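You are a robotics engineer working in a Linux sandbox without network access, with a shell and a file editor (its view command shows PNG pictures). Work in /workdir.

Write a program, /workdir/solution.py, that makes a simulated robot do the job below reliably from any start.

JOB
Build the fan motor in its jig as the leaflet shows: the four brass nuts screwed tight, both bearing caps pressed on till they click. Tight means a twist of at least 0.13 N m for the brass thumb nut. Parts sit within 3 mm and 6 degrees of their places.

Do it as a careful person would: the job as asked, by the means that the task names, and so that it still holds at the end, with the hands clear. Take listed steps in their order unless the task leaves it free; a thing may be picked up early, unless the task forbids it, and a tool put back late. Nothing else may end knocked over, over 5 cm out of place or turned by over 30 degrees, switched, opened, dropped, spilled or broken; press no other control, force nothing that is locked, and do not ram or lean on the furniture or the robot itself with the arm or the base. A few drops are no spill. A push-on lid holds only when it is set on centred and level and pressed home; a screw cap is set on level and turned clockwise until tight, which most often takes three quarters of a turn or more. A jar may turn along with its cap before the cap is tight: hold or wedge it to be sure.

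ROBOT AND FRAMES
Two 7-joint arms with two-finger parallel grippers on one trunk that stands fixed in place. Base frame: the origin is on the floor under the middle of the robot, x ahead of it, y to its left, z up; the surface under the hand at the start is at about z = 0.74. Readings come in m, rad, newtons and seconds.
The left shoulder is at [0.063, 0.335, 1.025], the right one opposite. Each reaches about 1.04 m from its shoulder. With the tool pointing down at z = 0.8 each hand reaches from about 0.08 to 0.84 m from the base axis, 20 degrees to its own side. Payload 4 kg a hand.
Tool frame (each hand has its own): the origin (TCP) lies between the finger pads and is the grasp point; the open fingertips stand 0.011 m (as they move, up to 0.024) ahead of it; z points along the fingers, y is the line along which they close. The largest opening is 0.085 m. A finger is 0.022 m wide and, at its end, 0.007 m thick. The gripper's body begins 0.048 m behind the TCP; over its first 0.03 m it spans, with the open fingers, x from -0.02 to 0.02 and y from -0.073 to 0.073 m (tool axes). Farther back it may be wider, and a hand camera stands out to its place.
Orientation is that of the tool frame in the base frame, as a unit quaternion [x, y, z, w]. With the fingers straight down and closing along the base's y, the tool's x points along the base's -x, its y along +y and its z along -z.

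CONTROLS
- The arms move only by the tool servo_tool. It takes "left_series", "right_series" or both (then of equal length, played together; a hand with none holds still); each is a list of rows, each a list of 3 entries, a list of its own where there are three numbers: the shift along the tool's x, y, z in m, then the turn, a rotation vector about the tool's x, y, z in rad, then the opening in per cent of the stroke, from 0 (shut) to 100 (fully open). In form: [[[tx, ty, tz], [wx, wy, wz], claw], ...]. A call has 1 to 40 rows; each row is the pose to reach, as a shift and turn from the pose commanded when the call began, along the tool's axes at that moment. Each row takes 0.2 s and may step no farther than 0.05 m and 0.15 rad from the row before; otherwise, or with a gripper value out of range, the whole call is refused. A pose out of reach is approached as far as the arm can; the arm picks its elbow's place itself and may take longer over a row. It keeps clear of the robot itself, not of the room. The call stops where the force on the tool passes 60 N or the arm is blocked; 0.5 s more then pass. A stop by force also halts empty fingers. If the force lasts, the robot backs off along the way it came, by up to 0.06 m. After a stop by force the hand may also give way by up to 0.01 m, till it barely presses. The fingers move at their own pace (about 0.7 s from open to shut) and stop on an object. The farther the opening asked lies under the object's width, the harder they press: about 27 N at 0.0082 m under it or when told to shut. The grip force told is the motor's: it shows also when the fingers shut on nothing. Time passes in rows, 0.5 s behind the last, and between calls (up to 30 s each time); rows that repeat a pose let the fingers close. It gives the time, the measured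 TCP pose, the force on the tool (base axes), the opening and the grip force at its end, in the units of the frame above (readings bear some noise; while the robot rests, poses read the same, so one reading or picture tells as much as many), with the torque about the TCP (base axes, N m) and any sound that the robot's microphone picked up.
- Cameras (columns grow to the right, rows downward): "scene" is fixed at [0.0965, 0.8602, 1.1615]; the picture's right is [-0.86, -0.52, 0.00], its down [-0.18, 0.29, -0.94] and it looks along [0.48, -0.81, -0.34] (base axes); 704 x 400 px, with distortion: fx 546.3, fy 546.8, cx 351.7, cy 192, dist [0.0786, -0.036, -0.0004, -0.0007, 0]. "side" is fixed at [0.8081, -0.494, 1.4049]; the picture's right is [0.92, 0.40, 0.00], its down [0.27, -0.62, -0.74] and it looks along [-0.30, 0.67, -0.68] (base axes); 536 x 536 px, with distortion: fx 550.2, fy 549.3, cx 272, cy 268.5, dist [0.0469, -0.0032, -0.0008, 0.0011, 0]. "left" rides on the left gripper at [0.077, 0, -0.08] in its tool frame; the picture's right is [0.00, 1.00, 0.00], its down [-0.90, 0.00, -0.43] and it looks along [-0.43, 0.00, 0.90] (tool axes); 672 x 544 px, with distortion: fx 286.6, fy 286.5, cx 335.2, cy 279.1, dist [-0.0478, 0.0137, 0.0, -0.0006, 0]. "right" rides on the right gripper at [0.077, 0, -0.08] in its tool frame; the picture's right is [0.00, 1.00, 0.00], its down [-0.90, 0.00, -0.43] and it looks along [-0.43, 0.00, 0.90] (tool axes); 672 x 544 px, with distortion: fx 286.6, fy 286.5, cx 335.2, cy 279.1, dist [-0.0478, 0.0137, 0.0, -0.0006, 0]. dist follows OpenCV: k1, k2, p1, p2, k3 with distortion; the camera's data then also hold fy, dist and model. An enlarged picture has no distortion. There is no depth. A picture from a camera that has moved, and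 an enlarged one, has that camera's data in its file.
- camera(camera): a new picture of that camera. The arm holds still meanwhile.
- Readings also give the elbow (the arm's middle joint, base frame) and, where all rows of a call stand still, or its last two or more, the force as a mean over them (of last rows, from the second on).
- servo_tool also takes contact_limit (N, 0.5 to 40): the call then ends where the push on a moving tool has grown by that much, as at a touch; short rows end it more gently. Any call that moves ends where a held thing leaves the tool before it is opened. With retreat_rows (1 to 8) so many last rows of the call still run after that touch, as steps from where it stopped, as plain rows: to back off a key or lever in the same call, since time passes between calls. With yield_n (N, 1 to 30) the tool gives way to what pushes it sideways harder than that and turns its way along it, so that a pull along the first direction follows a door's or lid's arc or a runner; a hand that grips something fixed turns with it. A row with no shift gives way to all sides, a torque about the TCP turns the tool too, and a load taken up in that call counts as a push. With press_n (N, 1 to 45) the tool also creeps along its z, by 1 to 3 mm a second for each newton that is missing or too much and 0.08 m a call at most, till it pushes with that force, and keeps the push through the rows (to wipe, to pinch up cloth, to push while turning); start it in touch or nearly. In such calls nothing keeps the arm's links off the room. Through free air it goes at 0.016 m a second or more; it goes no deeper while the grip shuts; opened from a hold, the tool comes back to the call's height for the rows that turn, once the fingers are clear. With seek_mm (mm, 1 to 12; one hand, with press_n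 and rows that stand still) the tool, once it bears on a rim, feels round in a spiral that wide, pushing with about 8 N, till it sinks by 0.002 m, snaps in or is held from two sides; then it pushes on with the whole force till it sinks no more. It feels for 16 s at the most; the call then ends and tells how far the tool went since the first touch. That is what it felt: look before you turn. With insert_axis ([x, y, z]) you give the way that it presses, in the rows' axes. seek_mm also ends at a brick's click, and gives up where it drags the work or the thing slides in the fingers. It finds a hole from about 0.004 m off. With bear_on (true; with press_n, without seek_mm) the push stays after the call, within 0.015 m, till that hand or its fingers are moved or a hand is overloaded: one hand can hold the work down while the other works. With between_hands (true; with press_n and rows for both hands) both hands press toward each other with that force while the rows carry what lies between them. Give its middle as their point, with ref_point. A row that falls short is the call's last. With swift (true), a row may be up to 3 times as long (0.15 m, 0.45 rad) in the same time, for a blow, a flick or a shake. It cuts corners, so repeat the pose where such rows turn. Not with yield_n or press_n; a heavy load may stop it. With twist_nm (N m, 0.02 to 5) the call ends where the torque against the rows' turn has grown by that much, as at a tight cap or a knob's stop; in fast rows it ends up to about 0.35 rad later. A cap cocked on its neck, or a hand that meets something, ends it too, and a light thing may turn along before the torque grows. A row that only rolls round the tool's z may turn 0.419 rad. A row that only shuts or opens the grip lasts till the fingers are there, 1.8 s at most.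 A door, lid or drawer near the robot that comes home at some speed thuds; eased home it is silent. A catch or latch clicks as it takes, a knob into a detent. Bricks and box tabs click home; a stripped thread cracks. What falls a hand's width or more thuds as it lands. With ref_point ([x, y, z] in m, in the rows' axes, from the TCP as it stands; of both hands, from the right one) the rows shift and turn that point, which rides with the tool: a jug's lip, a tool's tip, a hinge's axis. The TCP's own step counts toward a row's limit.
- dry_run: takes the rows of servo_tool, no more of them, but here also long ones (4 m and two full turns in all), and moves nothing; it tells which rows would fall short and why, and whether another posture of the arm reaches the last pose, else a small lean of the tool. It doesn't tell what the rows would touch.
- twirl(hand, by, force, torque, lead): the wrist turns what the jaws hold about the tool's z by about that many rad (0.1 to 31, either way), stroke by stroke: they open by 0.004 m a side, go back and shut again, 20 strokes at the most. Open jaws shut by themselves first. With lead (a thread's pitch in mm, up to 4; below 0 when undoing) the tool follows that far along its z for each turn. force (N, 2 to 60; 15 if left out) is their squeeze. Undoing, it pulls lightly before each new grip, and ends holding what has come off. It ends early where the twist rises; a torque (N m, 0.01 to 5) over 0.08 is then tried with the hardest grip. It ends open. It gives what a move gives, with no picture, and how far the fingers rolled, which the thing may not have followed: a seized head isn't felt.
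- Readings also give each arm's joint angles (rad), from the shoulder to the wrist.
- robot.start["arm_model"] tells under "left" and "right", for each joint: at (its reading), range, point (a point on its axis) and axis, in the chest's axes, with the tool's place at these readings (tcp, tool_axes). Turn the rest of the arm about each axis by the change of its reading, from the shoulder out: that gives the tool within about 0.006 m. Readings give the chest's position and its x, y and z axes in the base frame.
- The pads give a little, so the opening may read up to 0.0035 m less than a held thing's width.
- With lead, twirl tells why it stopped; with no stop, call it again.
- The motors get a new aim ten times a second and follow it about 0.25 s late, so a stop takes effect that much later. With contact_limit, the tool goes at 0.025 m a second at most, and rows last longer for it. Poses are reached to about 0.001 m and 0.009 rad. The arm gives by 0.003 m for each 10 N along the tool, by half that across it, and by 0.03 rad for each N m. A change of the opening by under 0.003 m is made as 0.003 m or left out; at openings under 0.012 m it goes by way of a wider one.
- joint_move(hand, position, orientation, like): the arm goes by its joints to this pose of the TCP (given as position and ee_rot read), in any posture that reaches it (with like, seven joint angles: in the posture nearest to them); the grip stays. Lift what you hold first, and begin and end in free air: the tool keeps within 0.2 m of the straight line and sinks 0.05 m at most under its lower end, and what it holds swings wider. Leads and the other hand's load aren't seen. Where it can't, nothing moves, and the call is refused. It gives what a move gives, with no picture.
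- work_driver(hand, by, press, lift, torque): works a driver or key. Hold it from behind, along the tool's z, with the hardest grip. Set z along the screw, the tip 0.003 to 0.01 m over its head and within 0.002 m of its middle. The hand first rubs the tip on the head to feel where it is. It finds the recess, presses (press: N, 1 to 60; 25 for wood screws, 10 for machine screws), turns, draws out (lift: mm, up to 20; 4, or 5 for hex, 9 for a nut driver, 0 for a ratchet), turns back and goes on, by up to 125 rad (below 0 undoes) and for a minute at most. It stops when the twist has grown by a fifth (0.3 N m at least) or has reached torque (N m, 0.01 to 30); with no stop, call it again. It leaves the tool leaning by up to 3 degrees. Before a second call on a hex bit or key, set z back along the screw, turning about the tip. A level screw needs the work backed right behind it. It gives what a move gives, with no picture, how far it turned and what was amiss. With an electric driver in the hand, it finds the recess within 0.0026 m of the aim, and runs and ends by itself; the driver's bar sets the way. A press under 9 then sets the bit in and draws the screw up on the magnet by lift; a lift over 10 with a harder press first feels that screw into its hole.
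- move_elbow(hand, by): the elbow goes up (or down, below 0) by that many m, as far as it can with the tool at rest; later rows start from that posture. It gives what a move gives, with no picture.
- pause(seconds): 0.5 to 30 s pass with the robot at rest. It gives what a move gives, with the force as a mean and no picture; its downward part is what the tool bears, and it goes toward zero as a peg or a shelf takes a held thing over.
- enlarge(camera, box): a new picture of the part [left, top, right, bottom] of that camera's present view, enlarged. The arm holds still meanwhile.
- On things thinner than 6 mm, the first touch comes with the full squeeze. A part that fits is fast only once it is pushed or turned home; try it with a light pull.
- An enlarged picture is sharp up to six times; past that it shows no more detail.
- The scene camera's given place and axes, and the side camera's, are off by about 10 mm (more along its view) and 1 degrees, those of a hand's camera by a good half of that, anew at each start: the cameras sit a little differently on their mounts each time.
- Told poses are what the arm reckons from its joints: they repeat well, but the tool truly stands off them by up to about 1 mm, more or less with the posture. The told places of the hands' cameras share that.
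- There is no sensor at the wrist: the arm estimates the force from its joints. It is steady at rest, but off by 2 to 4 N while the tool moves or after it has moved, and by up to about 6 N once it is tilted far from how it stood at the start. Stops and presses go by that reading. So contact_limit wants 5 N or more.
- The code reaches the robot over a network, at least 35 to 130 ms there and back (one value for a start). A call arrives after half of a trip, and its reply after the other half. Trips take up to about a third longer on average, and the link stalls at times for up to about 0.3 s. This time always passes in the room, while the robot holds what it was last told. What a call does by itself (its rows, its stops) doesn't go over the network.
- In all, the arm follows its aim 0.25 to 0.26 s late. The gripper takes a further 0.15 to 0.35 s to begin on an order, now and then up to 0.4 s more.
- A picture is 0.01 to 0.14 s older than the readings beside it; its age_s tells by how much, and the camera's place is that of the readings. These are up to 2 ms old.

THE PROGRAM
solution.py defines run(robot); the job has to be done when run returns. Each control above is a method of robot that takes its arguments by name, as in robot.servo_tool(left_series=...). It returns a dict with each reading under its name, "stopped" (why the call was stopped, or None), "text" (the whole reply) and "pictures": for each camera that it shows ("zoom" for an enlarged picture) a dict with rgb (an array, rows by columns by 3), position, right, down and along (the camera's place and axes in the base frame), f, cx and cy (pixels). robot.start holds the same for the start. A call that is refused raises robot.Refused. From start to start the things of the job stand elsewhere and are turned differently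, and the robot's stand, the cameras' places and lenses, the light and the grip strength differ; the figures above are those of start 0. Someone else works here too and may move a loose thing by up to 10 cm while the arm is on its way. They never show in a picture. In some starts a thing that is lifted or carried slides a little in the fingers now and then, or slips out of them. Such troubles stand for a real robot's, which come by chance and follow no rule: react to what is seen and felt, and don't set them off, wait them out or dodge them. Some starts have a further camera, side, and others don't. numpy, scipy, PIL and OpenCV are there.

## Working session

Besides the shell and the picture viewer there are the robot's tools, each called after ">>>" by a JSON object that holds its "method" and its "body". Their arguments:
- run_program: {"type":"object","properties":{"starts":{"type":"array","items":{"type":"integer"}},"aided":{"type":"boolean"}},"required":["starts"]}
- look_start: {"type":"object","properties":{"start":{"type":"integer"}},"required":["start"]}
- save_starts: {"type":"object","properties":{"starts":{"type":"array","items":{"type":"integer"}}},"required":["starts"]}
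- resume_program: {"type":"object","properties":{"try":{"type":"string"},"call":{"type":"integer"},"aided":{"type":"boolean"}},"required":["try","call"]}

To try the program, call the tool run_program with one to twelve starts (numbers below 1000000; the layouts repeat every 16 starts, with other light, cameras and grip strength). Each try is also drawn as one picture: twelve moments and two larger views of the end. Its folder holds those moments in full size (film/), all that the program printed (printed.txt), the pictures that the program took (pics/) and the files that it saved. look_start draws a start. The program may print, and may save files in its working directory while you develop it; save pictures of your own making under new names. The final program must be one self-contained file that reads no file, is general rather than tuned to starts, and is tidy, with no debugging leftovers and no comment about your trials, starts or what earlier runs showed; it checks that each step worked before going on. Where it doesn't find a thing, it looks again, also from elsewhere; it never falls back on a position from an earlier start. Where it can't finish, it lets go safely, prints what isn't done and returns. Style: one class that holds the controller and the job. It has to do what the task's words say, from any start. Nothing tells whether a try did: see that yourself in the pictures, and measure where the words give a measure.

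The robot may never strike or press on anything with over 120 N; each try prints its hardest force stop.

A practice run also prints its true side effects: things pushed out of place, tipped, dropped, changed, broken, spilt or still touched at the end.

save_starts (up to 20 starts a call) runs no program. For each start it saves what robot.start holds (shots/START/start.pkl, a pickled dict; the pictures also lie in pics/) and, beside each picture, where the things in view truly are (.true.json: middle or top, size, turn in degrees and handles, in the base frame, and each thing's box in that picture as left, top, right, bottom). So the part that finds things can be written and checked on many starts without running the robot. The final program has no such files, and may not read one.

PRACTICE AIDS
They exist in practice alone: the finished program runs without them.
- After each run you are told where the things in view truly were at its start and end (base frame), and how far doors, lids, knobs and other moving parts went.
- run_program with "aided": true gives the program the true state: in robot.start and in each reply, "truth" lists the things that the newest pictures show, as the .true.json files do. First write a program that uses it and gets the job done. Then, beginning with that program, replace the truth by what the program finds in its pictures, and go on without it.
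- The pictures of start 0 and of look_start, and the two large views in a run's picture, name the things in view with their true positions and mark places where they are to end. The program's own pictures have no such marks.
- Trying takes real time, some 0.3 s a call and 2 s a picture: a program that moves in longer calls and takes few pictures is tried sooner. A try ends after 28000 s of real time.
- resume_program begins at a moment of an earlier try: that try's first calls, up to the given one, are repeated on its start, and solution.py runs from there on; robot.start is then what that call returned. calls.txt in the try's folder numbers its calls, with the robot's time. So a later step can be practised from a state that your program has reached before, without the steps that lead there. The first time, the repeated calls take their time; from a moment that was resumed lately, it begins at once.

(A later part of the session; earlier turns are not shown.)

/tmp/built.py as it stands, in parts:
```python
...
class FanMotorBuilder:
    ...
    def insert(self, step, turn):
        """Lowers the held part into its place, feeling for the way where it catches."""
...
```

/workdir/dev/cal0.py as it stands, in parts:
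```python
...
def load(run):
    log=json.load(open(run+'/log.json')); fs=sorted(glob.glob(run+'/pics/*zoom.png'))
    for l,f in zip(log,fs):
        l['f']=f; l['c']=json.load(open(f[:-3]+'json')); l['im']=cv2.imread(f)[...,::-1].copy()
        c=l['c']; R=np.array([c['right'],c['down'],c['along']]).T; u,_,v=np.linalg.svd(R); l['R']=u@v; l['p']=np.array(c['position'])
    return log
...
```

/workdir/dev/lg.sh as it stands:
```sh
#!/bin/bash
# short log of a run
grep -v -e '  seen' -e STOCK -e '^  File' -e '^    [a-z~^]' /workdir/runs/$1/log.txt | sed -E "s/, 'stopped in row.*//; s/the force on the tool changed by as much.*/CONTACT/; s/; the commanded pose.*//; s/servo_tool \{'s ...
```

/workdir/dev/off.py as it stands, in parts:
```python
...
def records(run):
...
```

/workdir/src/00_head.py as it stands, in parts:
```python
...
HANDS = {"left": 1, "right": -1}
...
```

```bash
cd /workdir && cat > dev/slips.py <<'E'
# slips.py runs.. : truth of the held part relative to the tool, whenever it changes by >2 mm
from off import *
names={'studded bell':'studded','front bell':'front end','bearing':'sleeve','felt ring':'felt','stator':'stator','rotor':'motor rotor','spacer':'spacer','thrust ring':'thrust','slinger':'slinger','blue cap':'blue','black cap':'black','nut':'nut'}
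for run in sys.argv[1:]:
    R=records(run); prev=None; n=0
    for r in R:
        s=r['state']; g=r['reading']
        if r['name']=='enlarge': continue
        if not s.get('held'): prev=None; t0=g['clock']; last=r; continue
        h=s['hand']; k=s['held'].kind; p=1e3*np.array(g[h+'_position'])
        def rel(r):
            p=1e3*np.array(r['reading'][h+'_position'])
            ts=sorted([t for t in r['reply'].get('truth',[]) if names[k] in t['name']],key=lambda t:norm(1e3*np.array(t['centre'])-p))
            return (1e3*np.array(ts[0]['centre'])-p,ts[0]) if ts else (None,None)
        if prev is None: prev=rel(last)[0]; n+=1
        d,t=rel(r)
        if 'left the tool' in str(g['stopped']) or (d is not None and prev is not None and norm(prev)<60 and abs(d[2]-prev[2])>2):
            print(run[-10:],r['n'],k,[x for x in r['stack'] if x not in('play','command','move','run','build','fit','fetch')][-2:],'t=%.1f'%(g['clock']-t0),'dz',None if d is None or prev is None else round(d[2]-prev[2]),'toolz %.0f'%(p[2]-740),t and (t['centre'],t['tilt']),(g['stopped'] or '')[11:17],'LEFT' if 'left the' in str(g['stopped']) else '')
        prev=d if d is not None else prev
E
python3 dev/slips.py runs/015* runs/016*; tail -22 runs/016_start29/log.txt | grep -v '^    [~^]' | cut -c1-150
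```

```text
15_start19 122 blue cap ['<module>', 'press_cap'] t=15.5 dz 3 toolz 52 ([0.681, 0.029, 0.774], 0)  
15_start19 274 nut ['pick'] t=1.2 dz -12 toolz 40 ([0.776, -0.06, 0.745], 0)  
15_start19 276 nut ['line_up', 'travel'] t=2.7 dz -20 toolz 60 ([0.776, -0.06, 0.745], 0)  
15_start19 489 black cap ['<module>', 'press_cap'] t=22.9 dz 3 toolz 118 ([0.681, 0.03, 0.84], 0)  
15_start20 92 felt ring ['line_up', 'travel'] t=4.5 dz -84 toolz 138 ([0.658, -0.126, 0.773], 90)  
15_start20 212 blue cap ['<module>', 'press_cap'] t=15.0 dz 3 toolz 52 ([0.681, -0.119, 0.774], 0)  
15_start23 114 blue cap ['<module>', 'press_cap'] t=16.0 dz 5 toolz 53 ([0.681, -0.12, 0.774], 0)  
15_start24 115 blue cap ['<module>', 'press_cap'] t=16.7 dz 3 toolz 52 ([0.531, -0.07, 0.774], 0)  
15_start24 471 nut ['pick'] t=1.4 dz -12 toolz 39 ([0.631, -0.267, 0.745], 0) row 3  LEFT
15_start26 116 stator ['pick'] t=1.3 dz -13 toolz 38 ([0.371, 0.215, 0.758], 0)  
15_start26 118 stator ['line_up', 'travel'] t=3.4 dz -55 toolz 93 ([0.402, 0.164, 0.758], 0) row 6  LEFT
16_start17 113 felt ring ['insert', 'set_grip'] t=10.5 dz -12 toolz 67 ([0.631, -0.019, 0.773], 0)  
16_start17 114 felt ring ['insert', 'carry'] t=12.4 dz 13 toolz 54 ([0.631, -0.019, 0.773], 0)  
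16_start17 132 blue cap ['<module>', 'press_cap'] t=15.9 dz 3 toolz 52 ([0.631, -0.019, 0.774], 0)  
16_start17 493 felt ring ['insert', 'set_grip'] t=9.7 dz -31 toolz 154 ([0.632, -0.02, 0.843], 21)  
16_start17 494 felt ring ['insert', 'carry'] t=13.6 dz 31 toolz 124 ([0.632, -0.019, 0.844], 27) row 15 
16_start17 501 felt ring ['line_up', 'travel'] t=33.1 dz -42 toolz 165 ([0.631, -0.019, 0.843], 18)  
16_start18 79 felt ring ['pick'] t=1.1 dz -12 toolz 38 ([0.618, -0.296, 0.744], 0) row 3  LEFT
16_start18 81 felt ring ['set_down', 'travel'] t=5.2 dz -4 toolz 42 ([0.562, 0.105, 0.744], 0)  
16_start18 109 felt ring ['insert', 'set_grip'] t=10.8 dz -12 toolz 67 ([0.63, -0.02, 0.773], 0)  
16_start18 110 felt ring ['insert', 'carry'] t=12.5 dz 13 toolz 54 ([0.63, -0.021, 0.773], 0)  
16_start18 128 blue cap ['<module>', 'press_cap'] t=15.1 dz 3 toolz 53 ([0.63, -0.02, 0.774], 0)  
16_start18 140 stator ['line_up', 'travel'] t=5.5 dz -4 toolz 134 ([0.592, -0.02, 0.864], 0)  
16_start18 208 front bell ['line_up', 'travel'] t=5.5 dz -7 toolz 164 ([0.592, -0.02, 0.893], 1)  
16_start18 494 felt ring ['insert', 'set_grip'] t=7.9 dz -36 toolz 156 ([0.631, -0.02, 0.839], 0)  
16_start18 495 felt ring ['insert', 'carry'] t=11.3 dz 31 toolz 126 ([0.63, -0.02, 0.839], 0) row 14 
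16_start18 497 felt ring ['insert', 'feel_round'] t=18.6 dz 2 toolz 124 ([0.631, -0.019, 0.839], 0)  
16_start18 516 black cap ['<module>', 'press_cap'] t=14.1 dz 4 toolz 119 ([0.631, -0.02, 0.84], 0)  
16_start18 531 slinger ['line_up', 'travel'] t=3.9 dz -132 toolz 161 ([0.586, 0.106, 0.748], 91) row 10 LEFT
16_start20 104 felt ring ['insert', 'set_grip'] t=10.0 dz -9 toolz 66 ([0.682, -0.12, 0.777], 20)  
16_start20 105 felt ring ['insert', 'carry'] t=11.9 dz 10 toolz 53 ([0.681, -0.12, 0.773], 0)  
16_start20 136 blue cap ['<module>', 'press_cap'] t=15.1 dz 3 toolz 52 ([0.681, -0.12, 0.774], 0)  
16_start20 476 felt ring ['pick'] t=1.8 dz -12 toolz 36 ([0.666, -0.203, 0.744], 0) row 3  LEFT
16_start20 478 felt ring ['set_down', 'travel'] t=3.6 dz -20 toolz 56 ([0.666, -0.203, 0.744], 0)  
16_start20 479 felt ring ['set_down', 'travel'] t=8.2 dz 45 toolz 40 ([0.68, -0.119, 0.773], 0)  
16_start20 510 felt ring ['insert', 'set_grip'] t=11.3 dz -35 toolz 154 ([0.681, -0.119, 0.839], 0)  
16_start20 511 felt ring ['insert', 'carry'] t=15.1 dz 30 toolz 124 ([0.681, -0.12, 0.839], 2) row 15 
16_start20 513 felt ring ['insert', 'feel_round'] t=22.5 dz 3 toolz 120 ([0.68, -0.119, 0.839], 0)  
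16_start20 532 black cap ['<module>', 'press_cap'] t=15.9 dz 3 toolz 118 ([0.681, -0.119, 0.84], 0)  
16_start21 89 felt ring ['insert', 'set_grip'] t=10.2 dz -11 toolz 66 ([0.631, -0.019, 0.773], 0)  
16_start21 90 felt ring ['insert', 'carry'] t=12.1 dz 7 toolz 59 ([0.631, -0.019, 0.773], 2) row 6  
16_start21 92 felt ring ['insert', 'feel_round'] t=19.5 dz 6 toolz 54 ([0.631, -0.02, 0.773], 0)  
16_start21 111 blue cap ['<module>', 'press_cap'] t=15.7 dz 3 toolz 53 ([0.631, -0.02, 0.774], 0)  
16_start21 190 front bell ['line_up', 'travel'] t=3.0 dz -91 toolz 111 ([0.727, -0.158, 0.756], 0) row 4  LEFT
16_start21 479 felt ring ['pick'] t=1.8 dz -12 toolz 37 ([0.547, -0.018, 0.744], 0)  
16_start21 481 felt ring ['set_down', 'travel'] t=3.7 dz -31 toolz 68 ([0.547, -0.018, 0.744], 0)  
16_start21 503 felt ring ['pick'] t=1.9 dz -12 toolz 38 ([0.546, -0.017, 0.744], 0)  
16_start21 531 felt ring ['insert', 'set_grip'] t=13.3 dz -36 toolz 157 ([0.63, -0.02, 0.839], 0)  
16_start21 532 felt ring ['insert', 'carry'] t=16.9 dz 33 toolz 124 ([0.631, -0.02, 0.839], 0)  
16_start21 535 felt ring ['insert', 'carry'] t=23.9 dz 3 toolz 119 ([0.63, -0.02, 0.839], 0)  
16_start21 553 black cap ['<module>', 'press_cap'] t=15.8 dz 4 toolz 118 ([0.63, -0.02, 0.84], 0)  
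16_start22 50 studded bell ['line_up', 'travel'] t=4.4 dz -8 toolz 164 ([0.642, 0.03, 0.908], 0)  
16_start22 89 felt ring ['insert', 'set_grip'] t=10.8 dz -7 toolz 65 ([0.681, 0.028, 0.777], 21)  
16_start22 90 felt ring ['insert', 'carry'] t=12.6 dz 8 toolz 53 ([0.681, 0.029, 0.773], 0)  
16_start22 374 nut ['line_up', 'travel'] t=2.9 dz 0 toolz 52 ([0.65, 0.002, 0.831], 0) row 1  LEFT
16_start22 472 felt ring ['pick'] t=1.3 dz -11 toolz 37 ([0.705, 0.121, 0.744], 0) row 3  LEFT
16_start22 474 felt ring ['set_down', 'travel'] t=3.2 dz -34 toolz 70 ([0.705, 0.121, 0.744], 0)  
16_start22 520 felt ring ['insert', 'set_grip'] t=8.4 dz -35 toolz 155 ([0.681, 0.029, 0.839], 0)  
16_start22 521 felt ring ['insert', 'carry'] t=12.0 dz 31 toolz 124 ([0.681, 0.029, 0.839], 4)  
16_start22 528 felt ring ['line_up', 'travel'] t=28.6 dz -38 toolz 162 ([0.681, 0.029, 0.839], 0)  
16_start25 86 felt ring ['insert', 'set_grip'] t=10.5 dz -8 toolz 67 ([0.581, -0.02, 0.777], 15)  
16_start25 87 felt ring ['insert', 'carry'] t=12.8 dz 9 toolz 54 ([0.581, -0.02, 0.773], 0)  
16_start25 108 blue cap ['<module>', 'press_cap'] t=24.3 dz 4 toolz 51 ([0.581, -0.021, 0.774], 0)  
16_start25 125 stator ['insert', 'carry'] t=13.8 dz -5 toolz 64 ([0.581, -0.021, 0.794], 0) row 23 
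16_start25 470 felt ring ['insert', 'set_grip'] t=9.7 dz -35 toolz 154 ([0.58, -0.02, 0.839], 0)  
16_start25 471 felt ring ['insert', 'carry'] t=13.3 dz 36 toolz 118 ([0.58, -0.02, 0.839], 0)  
16_start25 490 black cap ['<module>', 'press_cap'] t=16.6 dz 3 toolz 118 ([0.58, -0.02, 0.84], 0)  
16_start27 88 felt ring ['insert', 'set_grip'] t=10.9 dz -12 toolz 65 ([0.581, 0.079, 0.773], 0)  
16_start27 89 felt ring ['insert', 'carry'] t=12.6 dz 12 toolz 53 ([0.581, 0.08, 0.773], 0)  
16_start27 106 blue cap ['<module>', 'press_cap'] t=15.3 dz 2 toolz 51 ([0.58, 0.079, 0.774], 0) row 14 
16_start27 207 nut ['line_up', 'travel'] t=4.2 dz -129 toolz 155 ([0.566, 0.003, 0.745], 0) row 11 LEFT
16_start27 341 nut ['pick'] t=1.1 dz -12 toolz 37 ([0.566, 0.003, 0.745], 0)  
16_start27 343 nut ['line_up', 'travel'] t=2.6 dz 63 toolz 60 ([0.55, 0.052, 0.831], 0)  
16_start28 88 felt ring ['insert', 'set_grip'] t=10.0 dz -12 toolz 67 ([0.58, -0.071, 0.773], 0)  
16_start28 89 felt ring ['insert', 'carry'] t=11.8 dz 14 toolz 53 ([0.58, -0.07, 0.773], 0)  
16_start28 107 blue cap ['<module>', 'press_cap'] t=14.9 dz 4 toolz 52 ([0.581, -0.07, 0.774], 0)  
16_start28 454 felt ring ['insert', 'set_grip'] t=8.4 dz -35 toolz 154 ([0.58, -0.069, 0.839], 0)  
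16_start28 455 felt ring ['insert', 'carry'] t=12.0 dz 36 toolz 119 ([0.58, -0.07, 0.839], 0)  
16_start28 475 black cap ['<module>', 'press_cap'] t=23.1 dz 3 toolz 118 ([0.58, -0.07, 0.84], 0)  
16_start30 85 felt ring ['insert', 'set_grip'] t=9.5 dz -8 toolz 68 ([0.681, -0.022, 0.778], 24)  
16_start30 86 felt ring ['insert', 'carry'] t=11.3 dz 18 toolz 54 ([0.681, -0.03, 0.782], 89)  
16_start31 110 felt ring ['insert', 'set_grip'] t=10.2 dz -12 toolz 66 ([0.53, -0.07, 0.773], 0)  
16_start31 111 felt ring ['insert', 'carry'] t=12.1 dz 7 toolz 59 ([0.53, -0.07, 0.773], 0) row 6  
16_start31 113 felt ring ['insert', 'feel_round'] t=19.9 dz 5 toolz 54 ([0.53, -0.071, 0.773], 0)  
16_start31 135 blue cap ['<module>', 'press_cap'] t=23.3 dz 3 toolz 53 ([0.53, -0.07, 0.774], 0) row 14 
16_start31 491 felt ring ['insert', 'set_grip'] t=9.6 dz -35 toolz 155 ([0.53, -0.07, 0.839], 1)  
16_start31 492 felt ring ['insert', 'carry'] t=13.2 dz 29 toolz 126 ([0.53, -0.07, 0.839], 0) row 15 
16_start31 494 felt ring ['insert', 'feel_round'] t=20.6 dz 5 toolz 122 ([0.531, -0.071, 0.839], 0)  
  File "solution.py", line 1033, in pick
    self.move(hand, tool, step=5, contact_limit=TOUCH)
  File "solution.py", line 316, in move
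    return self.play({hand: poses + poses[-1:] * hold}, **options)
           ~~~~~~~~~^^^^^^^^^^^^^^^^^^^^^^^^^^^^^^^^^^^^^^^^^^^^^^
  File "solution.py", line 291, in play
    self.command("servo_tool", **series, **options)
  File "solution.py", line 214, in command
    self.reading = getattr(self.robot, control)(**arguments)
                   ~~~~~~~~~~~~~~~~~~~~~~~~~~~~^^^^^^^^^^^^^
  File "solution.py", line 1321, in f
    r = getattr(s.r, name)(**k); s.n += 1
           ~~~~~~~~~~~~^^
Refused: row 1 steps farther than a row can; nothing moved

110#49 END 0
```

```bash
cd /workdir
dev/lg.sh 016_start29 | head -12; python3 - <<'E'
import sys; sys.path.insert(0,'dev')
from off import *
R=records('runs/016_start29')
for r in R[39:46]:
    g=r['reading']; print(r['n'],r['name'],r['stack'][-4:-2],g['right_position'],g['right_joint angles'],g['left_position'],g['left_joint angles'][6],[k for k in r['reply'] if 'reach' in k or 'allow' in k])
E
dev/lg.sh 016_start27 | grep -B3 'did not get' | head -12
```

```text
33#16 mount left [76.93, 0.05, -80.29, 0.87, -0.33, 0.1]
33#16 calib left 6 [1.39, -5.09, 4.66] [0.45, -9.04, -12.0] [581.17, -119.62, 740.81] 5.56 0.28
61#29 mount right [76.98, -0.14, -80.05, -0.49, 0.15, 0.35]
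61#29 calib right 6 [-3.25, -2.01, -9.18] [7.26, 0.54, 0.62] [579.23, -120.97, 740.76] -2.07 0.48
72#39 PICK studded bell right 0 0.1 [625.53, 49.14, 741.01] 32.88
   >#42 move_elbow {'right hand out of reach, approached as far as the arm can': 'row 1'}
   >#43 servo_tool {'right hand out of reach, approached as far as the arm can': 'row 9 (row 9: joint 1 at its end (1 is at the shoulder); short by 0.03 m and 0.087 rad)'}
101#44   locate studded bell [-2.04, -1.67, 0.34] -6.89 0.86
   >#45 servo_tool {'right hand out of reach, approached as far as the arm can': 'row 1 (row 1: joint 1 at its end (1 is at the shoulder); short by 0.018 m and 0.052 rad)'}
   >#46 servo_tool {'right hand out of reach, approached as far as the arm can': 'row 1 (row 1: joint 1 at its end (1 is at the shoulder); short by 0.004 m and 0.017 rad)'}
103#46 GAVE UP Traceback (most recent call last):
           ~~~~~~~~~^^^^^^^^^^^^^^^^^^^^^^^^^^^^^^^^^^^^^^^^^^^^^^
40 servo_tool ['travel', 'move'] [0.7049, -0.3215, 1.041] [2.56, -0.969, 1.611, 1.18, 1.203, 1.471, -0.63] [0.4902, 0.5197, 1.0209] -0.096 ["left joints allow a turn about the tool's z of"]
41 servo_tool ['travel', 'move'] [0.7049, -0.3215, 1.041] [2.56, -0.969, 1.611, 1.18, 1.203, 1.471, -0.63] [0.4904, 0.5195, 1.021] -0.096 ["right joints allow a turn about the tool's z of"]
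42 move_elbow ['fetch', 'pick'] [0.705, -0.3211, 1.0415] [2.84, -0.613, 2.611, 1.161, 0.368, 1.098, -0.206] [0.4904, 0.5195, 1.021] -0.096 ['right hand out of reach, approached as far as the arm can']
43 servo_tool ['travel', 'move'] [0.6495, -0.0663, 0.9112] [3.061, -1.187, 1.709, 1.044, 1.182, 1.539, -0.136] [0.4904, 0.5195, 1.021] -0.096 ['right hand out of reach, approached as far as the arm can', "right joints allow a turn about the tool's z of"]
44 enlarge ['fetch', 'pick'] [0.6495, -0.0663, 0.9112] [3.061, -1.187, 1.709, 1.044, 1.182, 1.539, -0.136] [0.4904, 0.5195, 1.021] -0.096 []
45 servo_tool ['pick', 'move'] [0.6492, -0.0658, 0.9115] [3.06, -1.23, 1.614, 1.044, 1.267, 1.593, -0.159] [0.4904, 0.5195, 1.021] -0.096 ['right hand out of reach, approached as far as the arm can', "right joints allow a turn about the tool's z of"]
46 servo_tool ['pick', 'move'] [0.6496, -0.0656, 0.9096] [3.061, -1.255, 1.571, 1.044, 1.309, 1.618, -0.168] [0.4905, 0.5195, 1.021] -0.096 ['right hand out of reach, approached as far as the arm can', "right joints allow a turn about the tool's z of"]
953#398   inspect nut [0.67, 0.1, 1.85] 0.0 0.87 [47.88, 0.68, 1.12]
953#398 PICK nut left 0 27.43 [567.06, 2.95, 739.52] -1.8
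959#401   locate nut [-0.93, 0.22, -0.03] 0.0 0.89
962#403 TROUBLE the fingers did not get round the nut
976#417 PICK nut left 0 27.15 [566.84, 2.9, 739.54] -1.57
991#420   locate nut [-0.78, -0.03, -0.06] 0.0 0.89
994#422 TROUBLE the fingers did not get round the nut
1008#436 PICK nut left 0 27.48 [566.96, 3.15, 739.53] -1.69
1023#439   locate nut [-0.94, -0.13, -0.05] 0.0 0.89
1026#441 TROUBLE the fingers did not get round the nut
1040#455 PICK nut left 0 27.25 [566.99, 2.82, 739.53] -1.72
1054#458   locate nut [-1.03, -0.07, -0.06] 0.0 0.9
```

```bash
cd /workdir && python3 - <<'E'
import sys; sys.path.insert(0,'dev')
from off import *
for s in range(16):
    st=pickle.load(open(f'shots/{s}/start.pkl','rb'))
    for h in HANDS:
        q=np.array(st[h+'_joint angles'])
        if q[1]<0.1 or abs(q[2])>1.2 or abs(q[4])>1 or q[5]<0.3: print(s,h,q,st[h+'_position'])
for run in sorted(glob.glob('runs/01[56]*')):
    R=records(run); o=[]
    for h in HANDS:
        Q=np.array([r['reading'][h+'_joint angles'] for r in R]); o+=[Q[:,1].min(),abs(Q[:,2]).max(),abs(Q[:,4]).max(),Q[:,5].min(),abs(Q[3:,6]).max()]
    print(run[-7:],np.array(o),sum(any('out of reach' in k for k in r['reply']) and r['name']!='move_elbow' for r in R))
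E
```

```text
1 left [-0.74  0.52 -1.28  1.63  0.51  1.38  2.54] [0.4558, 0.2957, 1.0253]
6 left [-0.73  0.48 -1.24  1.59  0.46  1.4   2.59] [0.4557, 0.2968, 1.0419]
8 left [-0.78  0.5  -1.28  1.64  0.48  1.37  2.58] [0.4509, 0.3044, 1.0302]
14 left [-0.43  0.71 -1.27  1.49  0.68  1.44  2.28] [0.5011, 0.2107, 1.0033]
start16 [-0.13  1.3   1.02  0.41  2.15  0.19  2.21  0.98  0.42  2.43] 0
start19 [0.18 0.84 0.79 0.42 2.45 0.06 1.   0.89 0.39 2.48] 0
start20 [0.2  0.86 0.78 0.45 1.62 0.05 0.51 0.4  0.41 1.64] 0
start23 [0.18 0.68 0.68 0.43 1.6  0.06 1.17 1.02 0.4  2.83] 0
start24 [-0.27  1.33  1.07  0.35  2.76 -0.35  1.32  1.03  0.36  2.73] 0
start26 [-0.04  0.56  0.42  0.31  1.48 -0.12  0.82  0.76  0.35  1.7 ] 0
start17 [-0.05  1.11  0.94  0.41  2.24 -0.07  1.23  1.07  0.38  2.71] 0
start18 [-0.06  1.34  0.97  0.4   2.37 -0.07  1.15  1.01  0.38  2.37] 0
start20 [0.31 0.53 0.55 0.46 1.62 0.2  1.16 0.99 0.41 2.37] 0
start21 [0.17 0.75 0.73 0.42 1.89 0.13 1.24 1.07 0.41 2.38] 0
start22 [0.23 1.08 0.94 0.47 2.4  0.27 1.04 0.93 0.38 2.51] 0
start25 [0.07 1.18 1.01 0.32 2.09 0.02 1.25 1.06 0.42 2.21] 0
start27 [-0.02  1.33  1.05  0.46  2.49  0.12  0.92  0.69  0.4   1.57] 0
start28 [ 0.16  1.24  1.03  0.43  2.24 -0.    1.27  1.09  0.33  2.26] 0
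start29 [ 0.22  0.59  0.55  0.42  1.62 -1.25  2.61  1.31  0.44  2.3 ] 3
start30 [0.28 0.52 0.52 0.39 1.61 0.24 0.37 0.24 0.45 1.63] 0
start31 [ 0.04  1.29  1.04  0.33  2.33 -0.35  1.28  1.03  0.31  2.05] 0
start39 [0.3  0.44 0.47 0.44 1.61 0.19 0.47 0.35 0.4  1.62] 0
```

```bash
cd /workdir; ls; wc -l src/*.py; cat src/00_head.py src/10_motion.py
```

```text
__pycache__
dev
pics
runs
shots
solution.py
src
start0
  210 src/00_head.py
  118 src/10_motion.py
  212 src/20_vision.py
  165 src/30_setup.py
  101 src/40_find.py
  118 src/50_plan.py
  149 src/60_handle.py
  136 src/70_fit.py
   98 src/80_job.py
    4 src/90_run.py
 1311 total
"""Builds the fan motor in its jig, step by step as the leaflet shows.

The hand cameras are calibrated on the jig. Every part is then located by fitting an edge
model to enlarged pictures: on the bench, in the fingers, and once more in its place.
Lengths are in millimetres and poses are 4 x 4 matrices in the base frame. A part's own
frame has its origin in the middle of its foot, with z along its axis.
"""
from types import SimpleNamespace as Record

import cv2
import numpy as np
from numpy.linalg import inv, norm
from scipy import ndimage
from scipy.optimize import least_squares
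from scipy.spatial import cKDTree
from scipy.spatial.transform import Rotation

HANDS = {"left": 1, "right": -1}
UP = np.array([0.0, 0.0, 1.0])
QUARTER = np.pi / 2
CORNERS = np.array([[1, 1], [-1, -1], [-1, 1], [1, -1]])


def ring(bore, radius, top, bevel=0.4, floors=(0.3, 0.3)):
    return [(bore, floors[0]), (bore, top - 0.5), (bore + 0.4, top), (radius - bevel, top),
            (radius, top - bevel - 0.1), (radius, floors[1])]


# Each shape as seen from above: its (radius, height) corners from the axis outward.
PROFILES = {
    "jig": [(7, 0), (7, 16)],
    "studded bell": [(5, 0), (5, 4), *ring(8.2, 15.9, 13, floors=(4, 4)), (32.8, 4), (32.8, 30)],
    "front bell": [(5, 20), (5, 24), *ring(8.2, 15.9, 33, floors=(24, 24))],
    "stator": [(22.45, 10), (22.45, 26)],
    "rotor": [(0, 118), (2.7, 118), (4, 116.7), (4, 56), (19.55, 56), (19.55, 54), (21.85, 54),
              (21.85, 38)],
    "shaft": [(0, 10), (2.7, 10), (4, 8.7), (4, 0)],
    "bearing": ring(4.25, 8, 17, 1.0, (0.3, 1)),
    "felt ring": ring(8.25, 12.9, 8),
    "blue cap": ring(4.93, 15.5, 10, floors=(8.2, 0.3)),
    "black cap": ring(4.93, 15.5, 10, floors=(8.2, 0.3)),
    "spacer": ring(4.22, 7, 10),
    "thrust ring": ring(4.22, 9, 7),
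    "slinger": ring(4.22, 8, 9),
    "nut": [(2.8, 0), (2.8, 10), (9, 10), (9, 0)],
}
SQUARE = ("studded bell", "stator", "front bell")
HALF_SIDE = 38.0
STUDS = 29.0 * CORNERS
JIG_HALF = np.array([62.5, 67.5])
JIG_SCREWS = np.c_[CORNERS * [51.0, 56.0], np.full(4, 16.7)]

# How each part shows from above: the height and radii of its plainest circles, and the
# ranges of hue, saturation and brightness (against the mat's) between them.
ANY_HUE = (-180, 180)
LOOKS = {
    "studded bell": (30, (32.8,), ANY_HUE, (0, 0.3), (0.7, 9)),
    "front bell": (24, (22.5, 27.5), ANY_HUE, (0, 0.3), (0.7, 9)),
    "stator": (31, (23, 32), (5, 35), (0.5, 1), (0.4, 9)),
    "rotor": (55, (19.55, 21.85), ANY_HUE, (0, 0.3), (0.7, 9)),
    "bearing": (16.5, (4.4, 7.9), (15, 65), (0.2, 1), (0.5, 9)),
    "felt ring": (8, (8.4, 12.8), ANY_HUE, (0, 0.4), (1.0, 9)),
    "blue cap": (10, (5.1, 15.4), (-165, -110), (0.2, 1), (0.5, 9)),
    "black cap": (10, (5.1, 15.4), ANY_HUE, (0, 0.3), (0, 1.15)),
    "spacer": (10, (4.4, 6.9), ANY_HUE, (0, 0.3), (1.0, 9)),
    "thrust ring": (7, (4.4, 8.9), (-20, 14), (0.3, 1), (0.6, 9)),
    "slinger": (9, (4.4, 7.9), (42, 65), (0.3, 1), (0.9, 9)),
    "nut": (10, (2.8, 9.0), (32, 70), (0.1, 1), (0.6, 9)),
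}
LARGE = SQUARE + ("rotor",)
MAT_TINT = np.array([0.76, 1.0, 0.85])

# How each part is taken: its width between the pads and the fingertips' height over its foot.
GRIPS = {
    "studded bell": (76, 14), "stator": (76, 10), "front bell": (76, 5), "rotor": (8, 80),
    "bearing": (16, 10), "felt ring": (25.8, 1.5), "blue cap": (31, 2.5), "black cap": (31, 2.5),
    "spacer": (14, 2), "thrust ring": (18, 1.5), "slinger": (16, 1.5), "nut": (18, 2.5),
}

# The leaflet's steps: the part, its place in the jig, and the height of its foot where it
# first meets the motor.
STEPS = [Record(kind=kind, place=np.array(place, float), entry=entry) for kind, place, entry in [
    ("studded bell", (0, 0, 16), 27),
    ("bearing", (0, 0, 20), 29),
    ("felt ring", (0, 0, 29), 37),
    ("blue cap", (0, 0, 29), 37),
    ("stator", (0, 0, 36), 86),
    ("rotor", (0, 0, 8), 39),
    ("spacer", (0, 0, 64), 126),
    ("thrust ring", (0, 0, 74), 126),
    ("front bell", (0, 0, 62), 106),
    *[("nut", (*stud, 86), 96) for stud in STUDS],
    ("bearing", (0, 0, 86), 126),
    ("felt ring", (0, 0, 95), 126),
    ("black cap", (0, 0, 95), 118),
    ("slinger", (0, 0, 105), 126)]]
SHAFT_END = 116     # where the last 10 mm of the fitted rotor's shaft begin

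PITCH, NUT_TURNS = 0.8, 6.3
STROKE = 2.5        # how far the wrist rolls to either side while it runs a nut down
TORQUES = (0.2, 0.2, 0.17, 0.17, 0.15, 0.15, 0.15)    # N m; weak fingers slip at the higher ones
TOUCH = 7           # N; the least push that the arm feels for certain
GAP = 3.5           # between an open finger and the part
FELT_FIRM, FELT_ROUND = 21.2, 24.5    # openings that hold a felt ring safely, and that keep it round
AWKWARD = 10        # the cost of a grip from which a better way is sought
ATTEMPTS = 5

BENCH = 740.0       # the bench top, roughly; it is measured at the jig
UPPER_ARM, FOREARM = 420.8, 314.5
WRIST = 309.5       # from the TCP back to the wrist's centre
REACH = 724.0       # from the shoulder to the wrist, with the elbow still a little bent
TWIST = 2.45        # how far the hand may be turned from the arm's own direction


def frame(position=(0, 0, 0), turn=(0, 0, 0)):
    pose = np.eye(4)
    pose[:3, :3] = Rotation.from_rotvec(turn).as_matrix()
    pose[:3, 3] = position
    return pose


def upright(position, yaw=0.0):
    return frame(position, yaw * UP)


def tool_frame(position, heading, lean=0.0):
    """Fingers down, the camera toward `heading`, the fingers leaning that way by `lean`."""
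    return upright(position, heading) @ frame(turn=(0, -lean, 0)) @ np.diag([1.0, -1, -1, 1])


def shifted(pose, shift):
    return frame(shift) @ pose


def at_height(pose, z):
    return shifted(pose, (z - pose[2, 3]) * UP)


def apply(pose, points):
    return np.asarray(points, float) @ pose[:3, :3].T + pose[:3, 3]


def yaw_of(pose):
    return np.arctan2(pose[1, 0], pose[0, 0])


def tilt_of(pose):
    return np.arccos(np.clip(pose[2, 2], -1, 1))


def wrap(angle, period=2 * np.pi):
    return (angle + period / 2) % period - period / 2


def unit(vectors):
    return vectors / (norm(vectors, axis=-1, keepdims=True) + 1e-12)


def sample(image, pixels):
    """The image's values at sub-pixel places, zero outside it."""
    flat = pixels.reshape(-1, pixels.shape[-2], 2).astype(np.float32)
    values = cv2.remap(image, flat, None, cv2.INTER_LINEAR)
    return values.reshape(pixels.shape[:-1] + image.shape[2:])


def arc(radius, z, centre=(0, 0), start=0.0, span=2 * np.pi):
    """Edge samples along a level arc: rows of position and direction."""
    count = int(np.clip(radius * 6, 24, 72) * span / (2 * np.pi)) + 1
    a = start + (np.arange(count) + 0.5) * span / count
    return np.c_[centre[0] + radius * np.cos(a), centre[1] + radius * np.sin(a), z + 0 * a,
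                 -np.sin(a), np.cos(a), 0 * a]


def line(start, end, step=2.5):
    start, end = np.array(start, float), np.array(end, float)
    count = int(norm(end - start) / step) + 1
    share = (np.arange(count)[:, None] + 0.5) / count
    return np.c_[start + share * (end - start), np.tile(unit(end - start), (count, 1))]


def repeated(edges, times):
    """The edges, repeated evenly round the z axis."""
    edges = np.vstack(edges).reshape(-1, 3)
    return [apply(frame(turn=2 * np.pi * k / times * UP), edges).reshape(-1, 6)
            for k in range(times)]


class FanMotorBuilder:
    def __init__(self, robot):
        self.robot = robot
        self.reading = start = robot.start
        chest = np.eye(4)
        chest[:3, :3] = np.array(start["chest axes"]).T
        chest[:3, 3] = 1e3 * np.array(start["chest position"])
        self.arms = {}
        for hand in HANDS:
            model = start["arm_model"][hand]
            tool, lens = self.tool(hand), start["pictures"][hand]
            self.arms[hand] = Record(
                shoulder=apply(chest, 1e3 * np.r_[model["point"][0][:2], model["point"][1][2]]),
                roll_sense=np.sign(model["axis"][6][2]), lens=lens,
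                mount=inv(tool) @ self.camera_pose(lens), correction=np.eye(4),
                bias=np.zeros(3), aim=tool, opening=85.0, jig=None, mat=None)
        self.bench, self.jig = BENCH, None
        self.scenery = self.mat = np.zeros((0, 3))
        self.loose, self.done = [], 0
        self.stack, self.sway = np.eye(4), np.zeros(3)
        self.hand = self.held = None
        self.sounds = ""

    # ------------------------------------------------------------------ motion

    def command(self, control, **arguments):
        self.reading = getattr(self.robot, control)(**arguments)
        self.sounds += str(self.reading.get("heard") or "")
        return self.reading

    def tool(self, hand):
        return frame(1e3 * np.array(self.reading[f"{hand}_position"]),
                     Rotation.from_quat(self.reading[f"{hand}_ee_rot"]).as_rotvec())

    def width(self, hand):
        return 1e3 * self.reading[f"{hand}_grip_width"]

    def bearing_from_shoulder(self, hand, point):
        offset = point[:2] - self.arms[hand].shoulder[:2]
        return np.arctan2(offset[1], offset[0])

    def twist(self, hand, pose):
        return wrap(yaw_of(pose) - self.bearing_from_shoulder(hand, pose[:3, 3]))

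    def stretch(self, hand, pose):
        return norm(apply(pose, (0, 0, -WRIST)) - self.arms[hand].shoulder)

    def bend(self, hand, pose):
        """How far the wrist is bent down, with the elbow on top; near zero it would flip over."""
        wrist = apply(pose, (0, 0, -WRIST)) - self.arms[hand].shoulder
        cosine = (wrist @ wrist + FOREARM ** 2 - UPPER_ARM ** 2) / (2 * FOREARM * norm(wrist))
        forearm = np.arcsin(unit(wrist)[2]) - np.arccos(np.clip(cosine, -1, 1))
        return forearm + QUARTER - np.arctan2(pose[:3, 2] @ unit(wrist * [1, 1, 0]), -pose[2, 2])

    def reaches(self, hand, pose):
        return (275 < self.stretch(hand, pose) < REACH and abs(self.twist(hand, pose)) < TWIST
                and 0.2 < self.bend(hand, pose) < 1.95)

    def swing(self, hand, start, goal):
        """The turn about the vertical from start to goal that stays in the wrist's range."""
        rolled = self.arms[hand].roll_sense * self.reading[f"{hand}_joint angles"][6]
        now = rolled + wrap(self.twist(hand, start) - rolled)
        return (self.twist(hand, goal) - now + self.bearing_from_shoulder(hand, goal[:3, 3])
                - self.bearing_from_shoulder(hand, start[:3, 3]))

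    @staticmethod
    def blend(start, goal, share, swing=0.0):
        rest = Rotation.from_matrix((inv(start) @ frame(turn=-swing * UP) @ goal)[:3, :3])
        pose = frame(turn=share * swing * UP) @ start @ frame(turn=share * rest.as_rotvec())
        pose[:3, 3] = start[:3, 3] + share * (goal[:3, 3] - start[:3, 3])
        return pose

    def pace(self, path, step):
        """Poses one row apart along a path of poses, easing in and out."""
        cost = [max(norm(b[:3, 3] - a[:3, 3]) / step,
                    Rotation.from_matrix(a[:3, :3].T @ b[:3, :3]).magnitude() / 0.145, 1e-6)
                for a, b in zip(path, path[1:])]
        along = np.r_[0, np.cumsum(cost)]
        shares = [1.0] * int(np.ceil(along[-1]))
        if step > 15 and along[-1] > 0.4:
            shares = [0.5] + shares[1:] + [0.5, 0.15]
        marks = np.interp(np.cumsum(shares) / sum(shares) * along[-1], along, range(len(path)))
        legs = np.minimum(marks.astype(int), len(path) - 2)
        return [self.blend(path[i], path[i + 1], mark - i) for i, mark in zip(legs, marks)]

    def play(self, tracks, **options):
        """Sends each hand through its list of poses, one row a pose."""
        length = max(map(len, tracks.values()))
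        size = int(np.ceil(length / np.ceil(length / 36)))
        for first in range(0, length, size):
            series = {}
            for hand, poses in tracks.items():
                arm = self.arms[hand]
                origin, previous, rows = inv(arm.aim), np.array([0, 0, 0, 1.0]), []
                for index in range(first, min(first + size, length)):
                    arm.aim = poses[min(index, len(poses) - 1)]
                    step = origin @ arm.aim
                    q = Rotation.from_matrix(step[:3, :3]).as_quat()
                    previous = q = q if q @ previous >= 0 else -q
                    turn = unit(q[:3]) * 2 * np.arctan2(norm(q[:3]), q[3])
                    rows.append([(step[:3, 3] / 1e3).tolist(), turn.tolist(),
                                 min(100.0, arm.opening / 0.85)])
                series[f"{hand}_series"] = rows
            self.command("servo_tool", **series, **options)
            for hand in tracks:
                self.follow(hand)
            if self.held and self.width(self.hand) < self.held.width - 3:
                kind, self.held = self.held.kind, None
                raise RuntimeError(f"the {kind} slipped out of the fingers")
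            if self.reading["stopped"]:
                break
        return self.reading

    def follow(self, hand):
        """Keeps track of the commanded pose, round which the measured one wanders a little."""
        arm, tool, stop = self.arms[hand], self.tool(hand), self.reading["stopped"]
        gap = inv(arm.aim) @ tool
        shift, turn = gap[:3, 3], Rotation.from_matrix(gap[:3, :3]).as_rotvec()
        if stop and "row's line" in stop and norm((tool - arm.aim)[:2, 3]) < 3 and norm(turn) < 0.03:
            arm.aim = shifted(arm.aim, (tool - arm.aim)[2, 3] * UP)
        elif stop:
            arm.aim = tool
        else:
            arm.aim = arm.aim @ frame(np.where(abs(shift) > 1.5, 1, 0.3) * shift,
                                      np.where(abs(turn) > 0.02, 1, 0.2) * turn)

    def move(self, hand, *path, step=40.0, hold=0, **options):
        poses = self.pace([self.arms[hand].aim, *path], step)
        return self.play({hand: poses + poses[-1:] * hold}, **options)

    def sweep(self, hand, goal):
        """Close poses on the straight way from where the hand is to the goal."""
        start = self.arms[hand].aim
        swing = self.swing(hand, start, goal)
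        count = int(max(norm(goal[:2, 3] - start[:2, 3]) / 8, abs(swing) / 0.08)) + 2
        return [self.blend(start, goal, share, swing) for share in np.linspace(0, 1, count)]

    def set_grip(self, hand, opening):
        self.arms[hand].opening = opening = min(opening, 85.0)
        self.command("servo_tool", **{f"{hand}_series": [[[0, 0, 0], [0, 0, 0], opening / 0.85]]})
```

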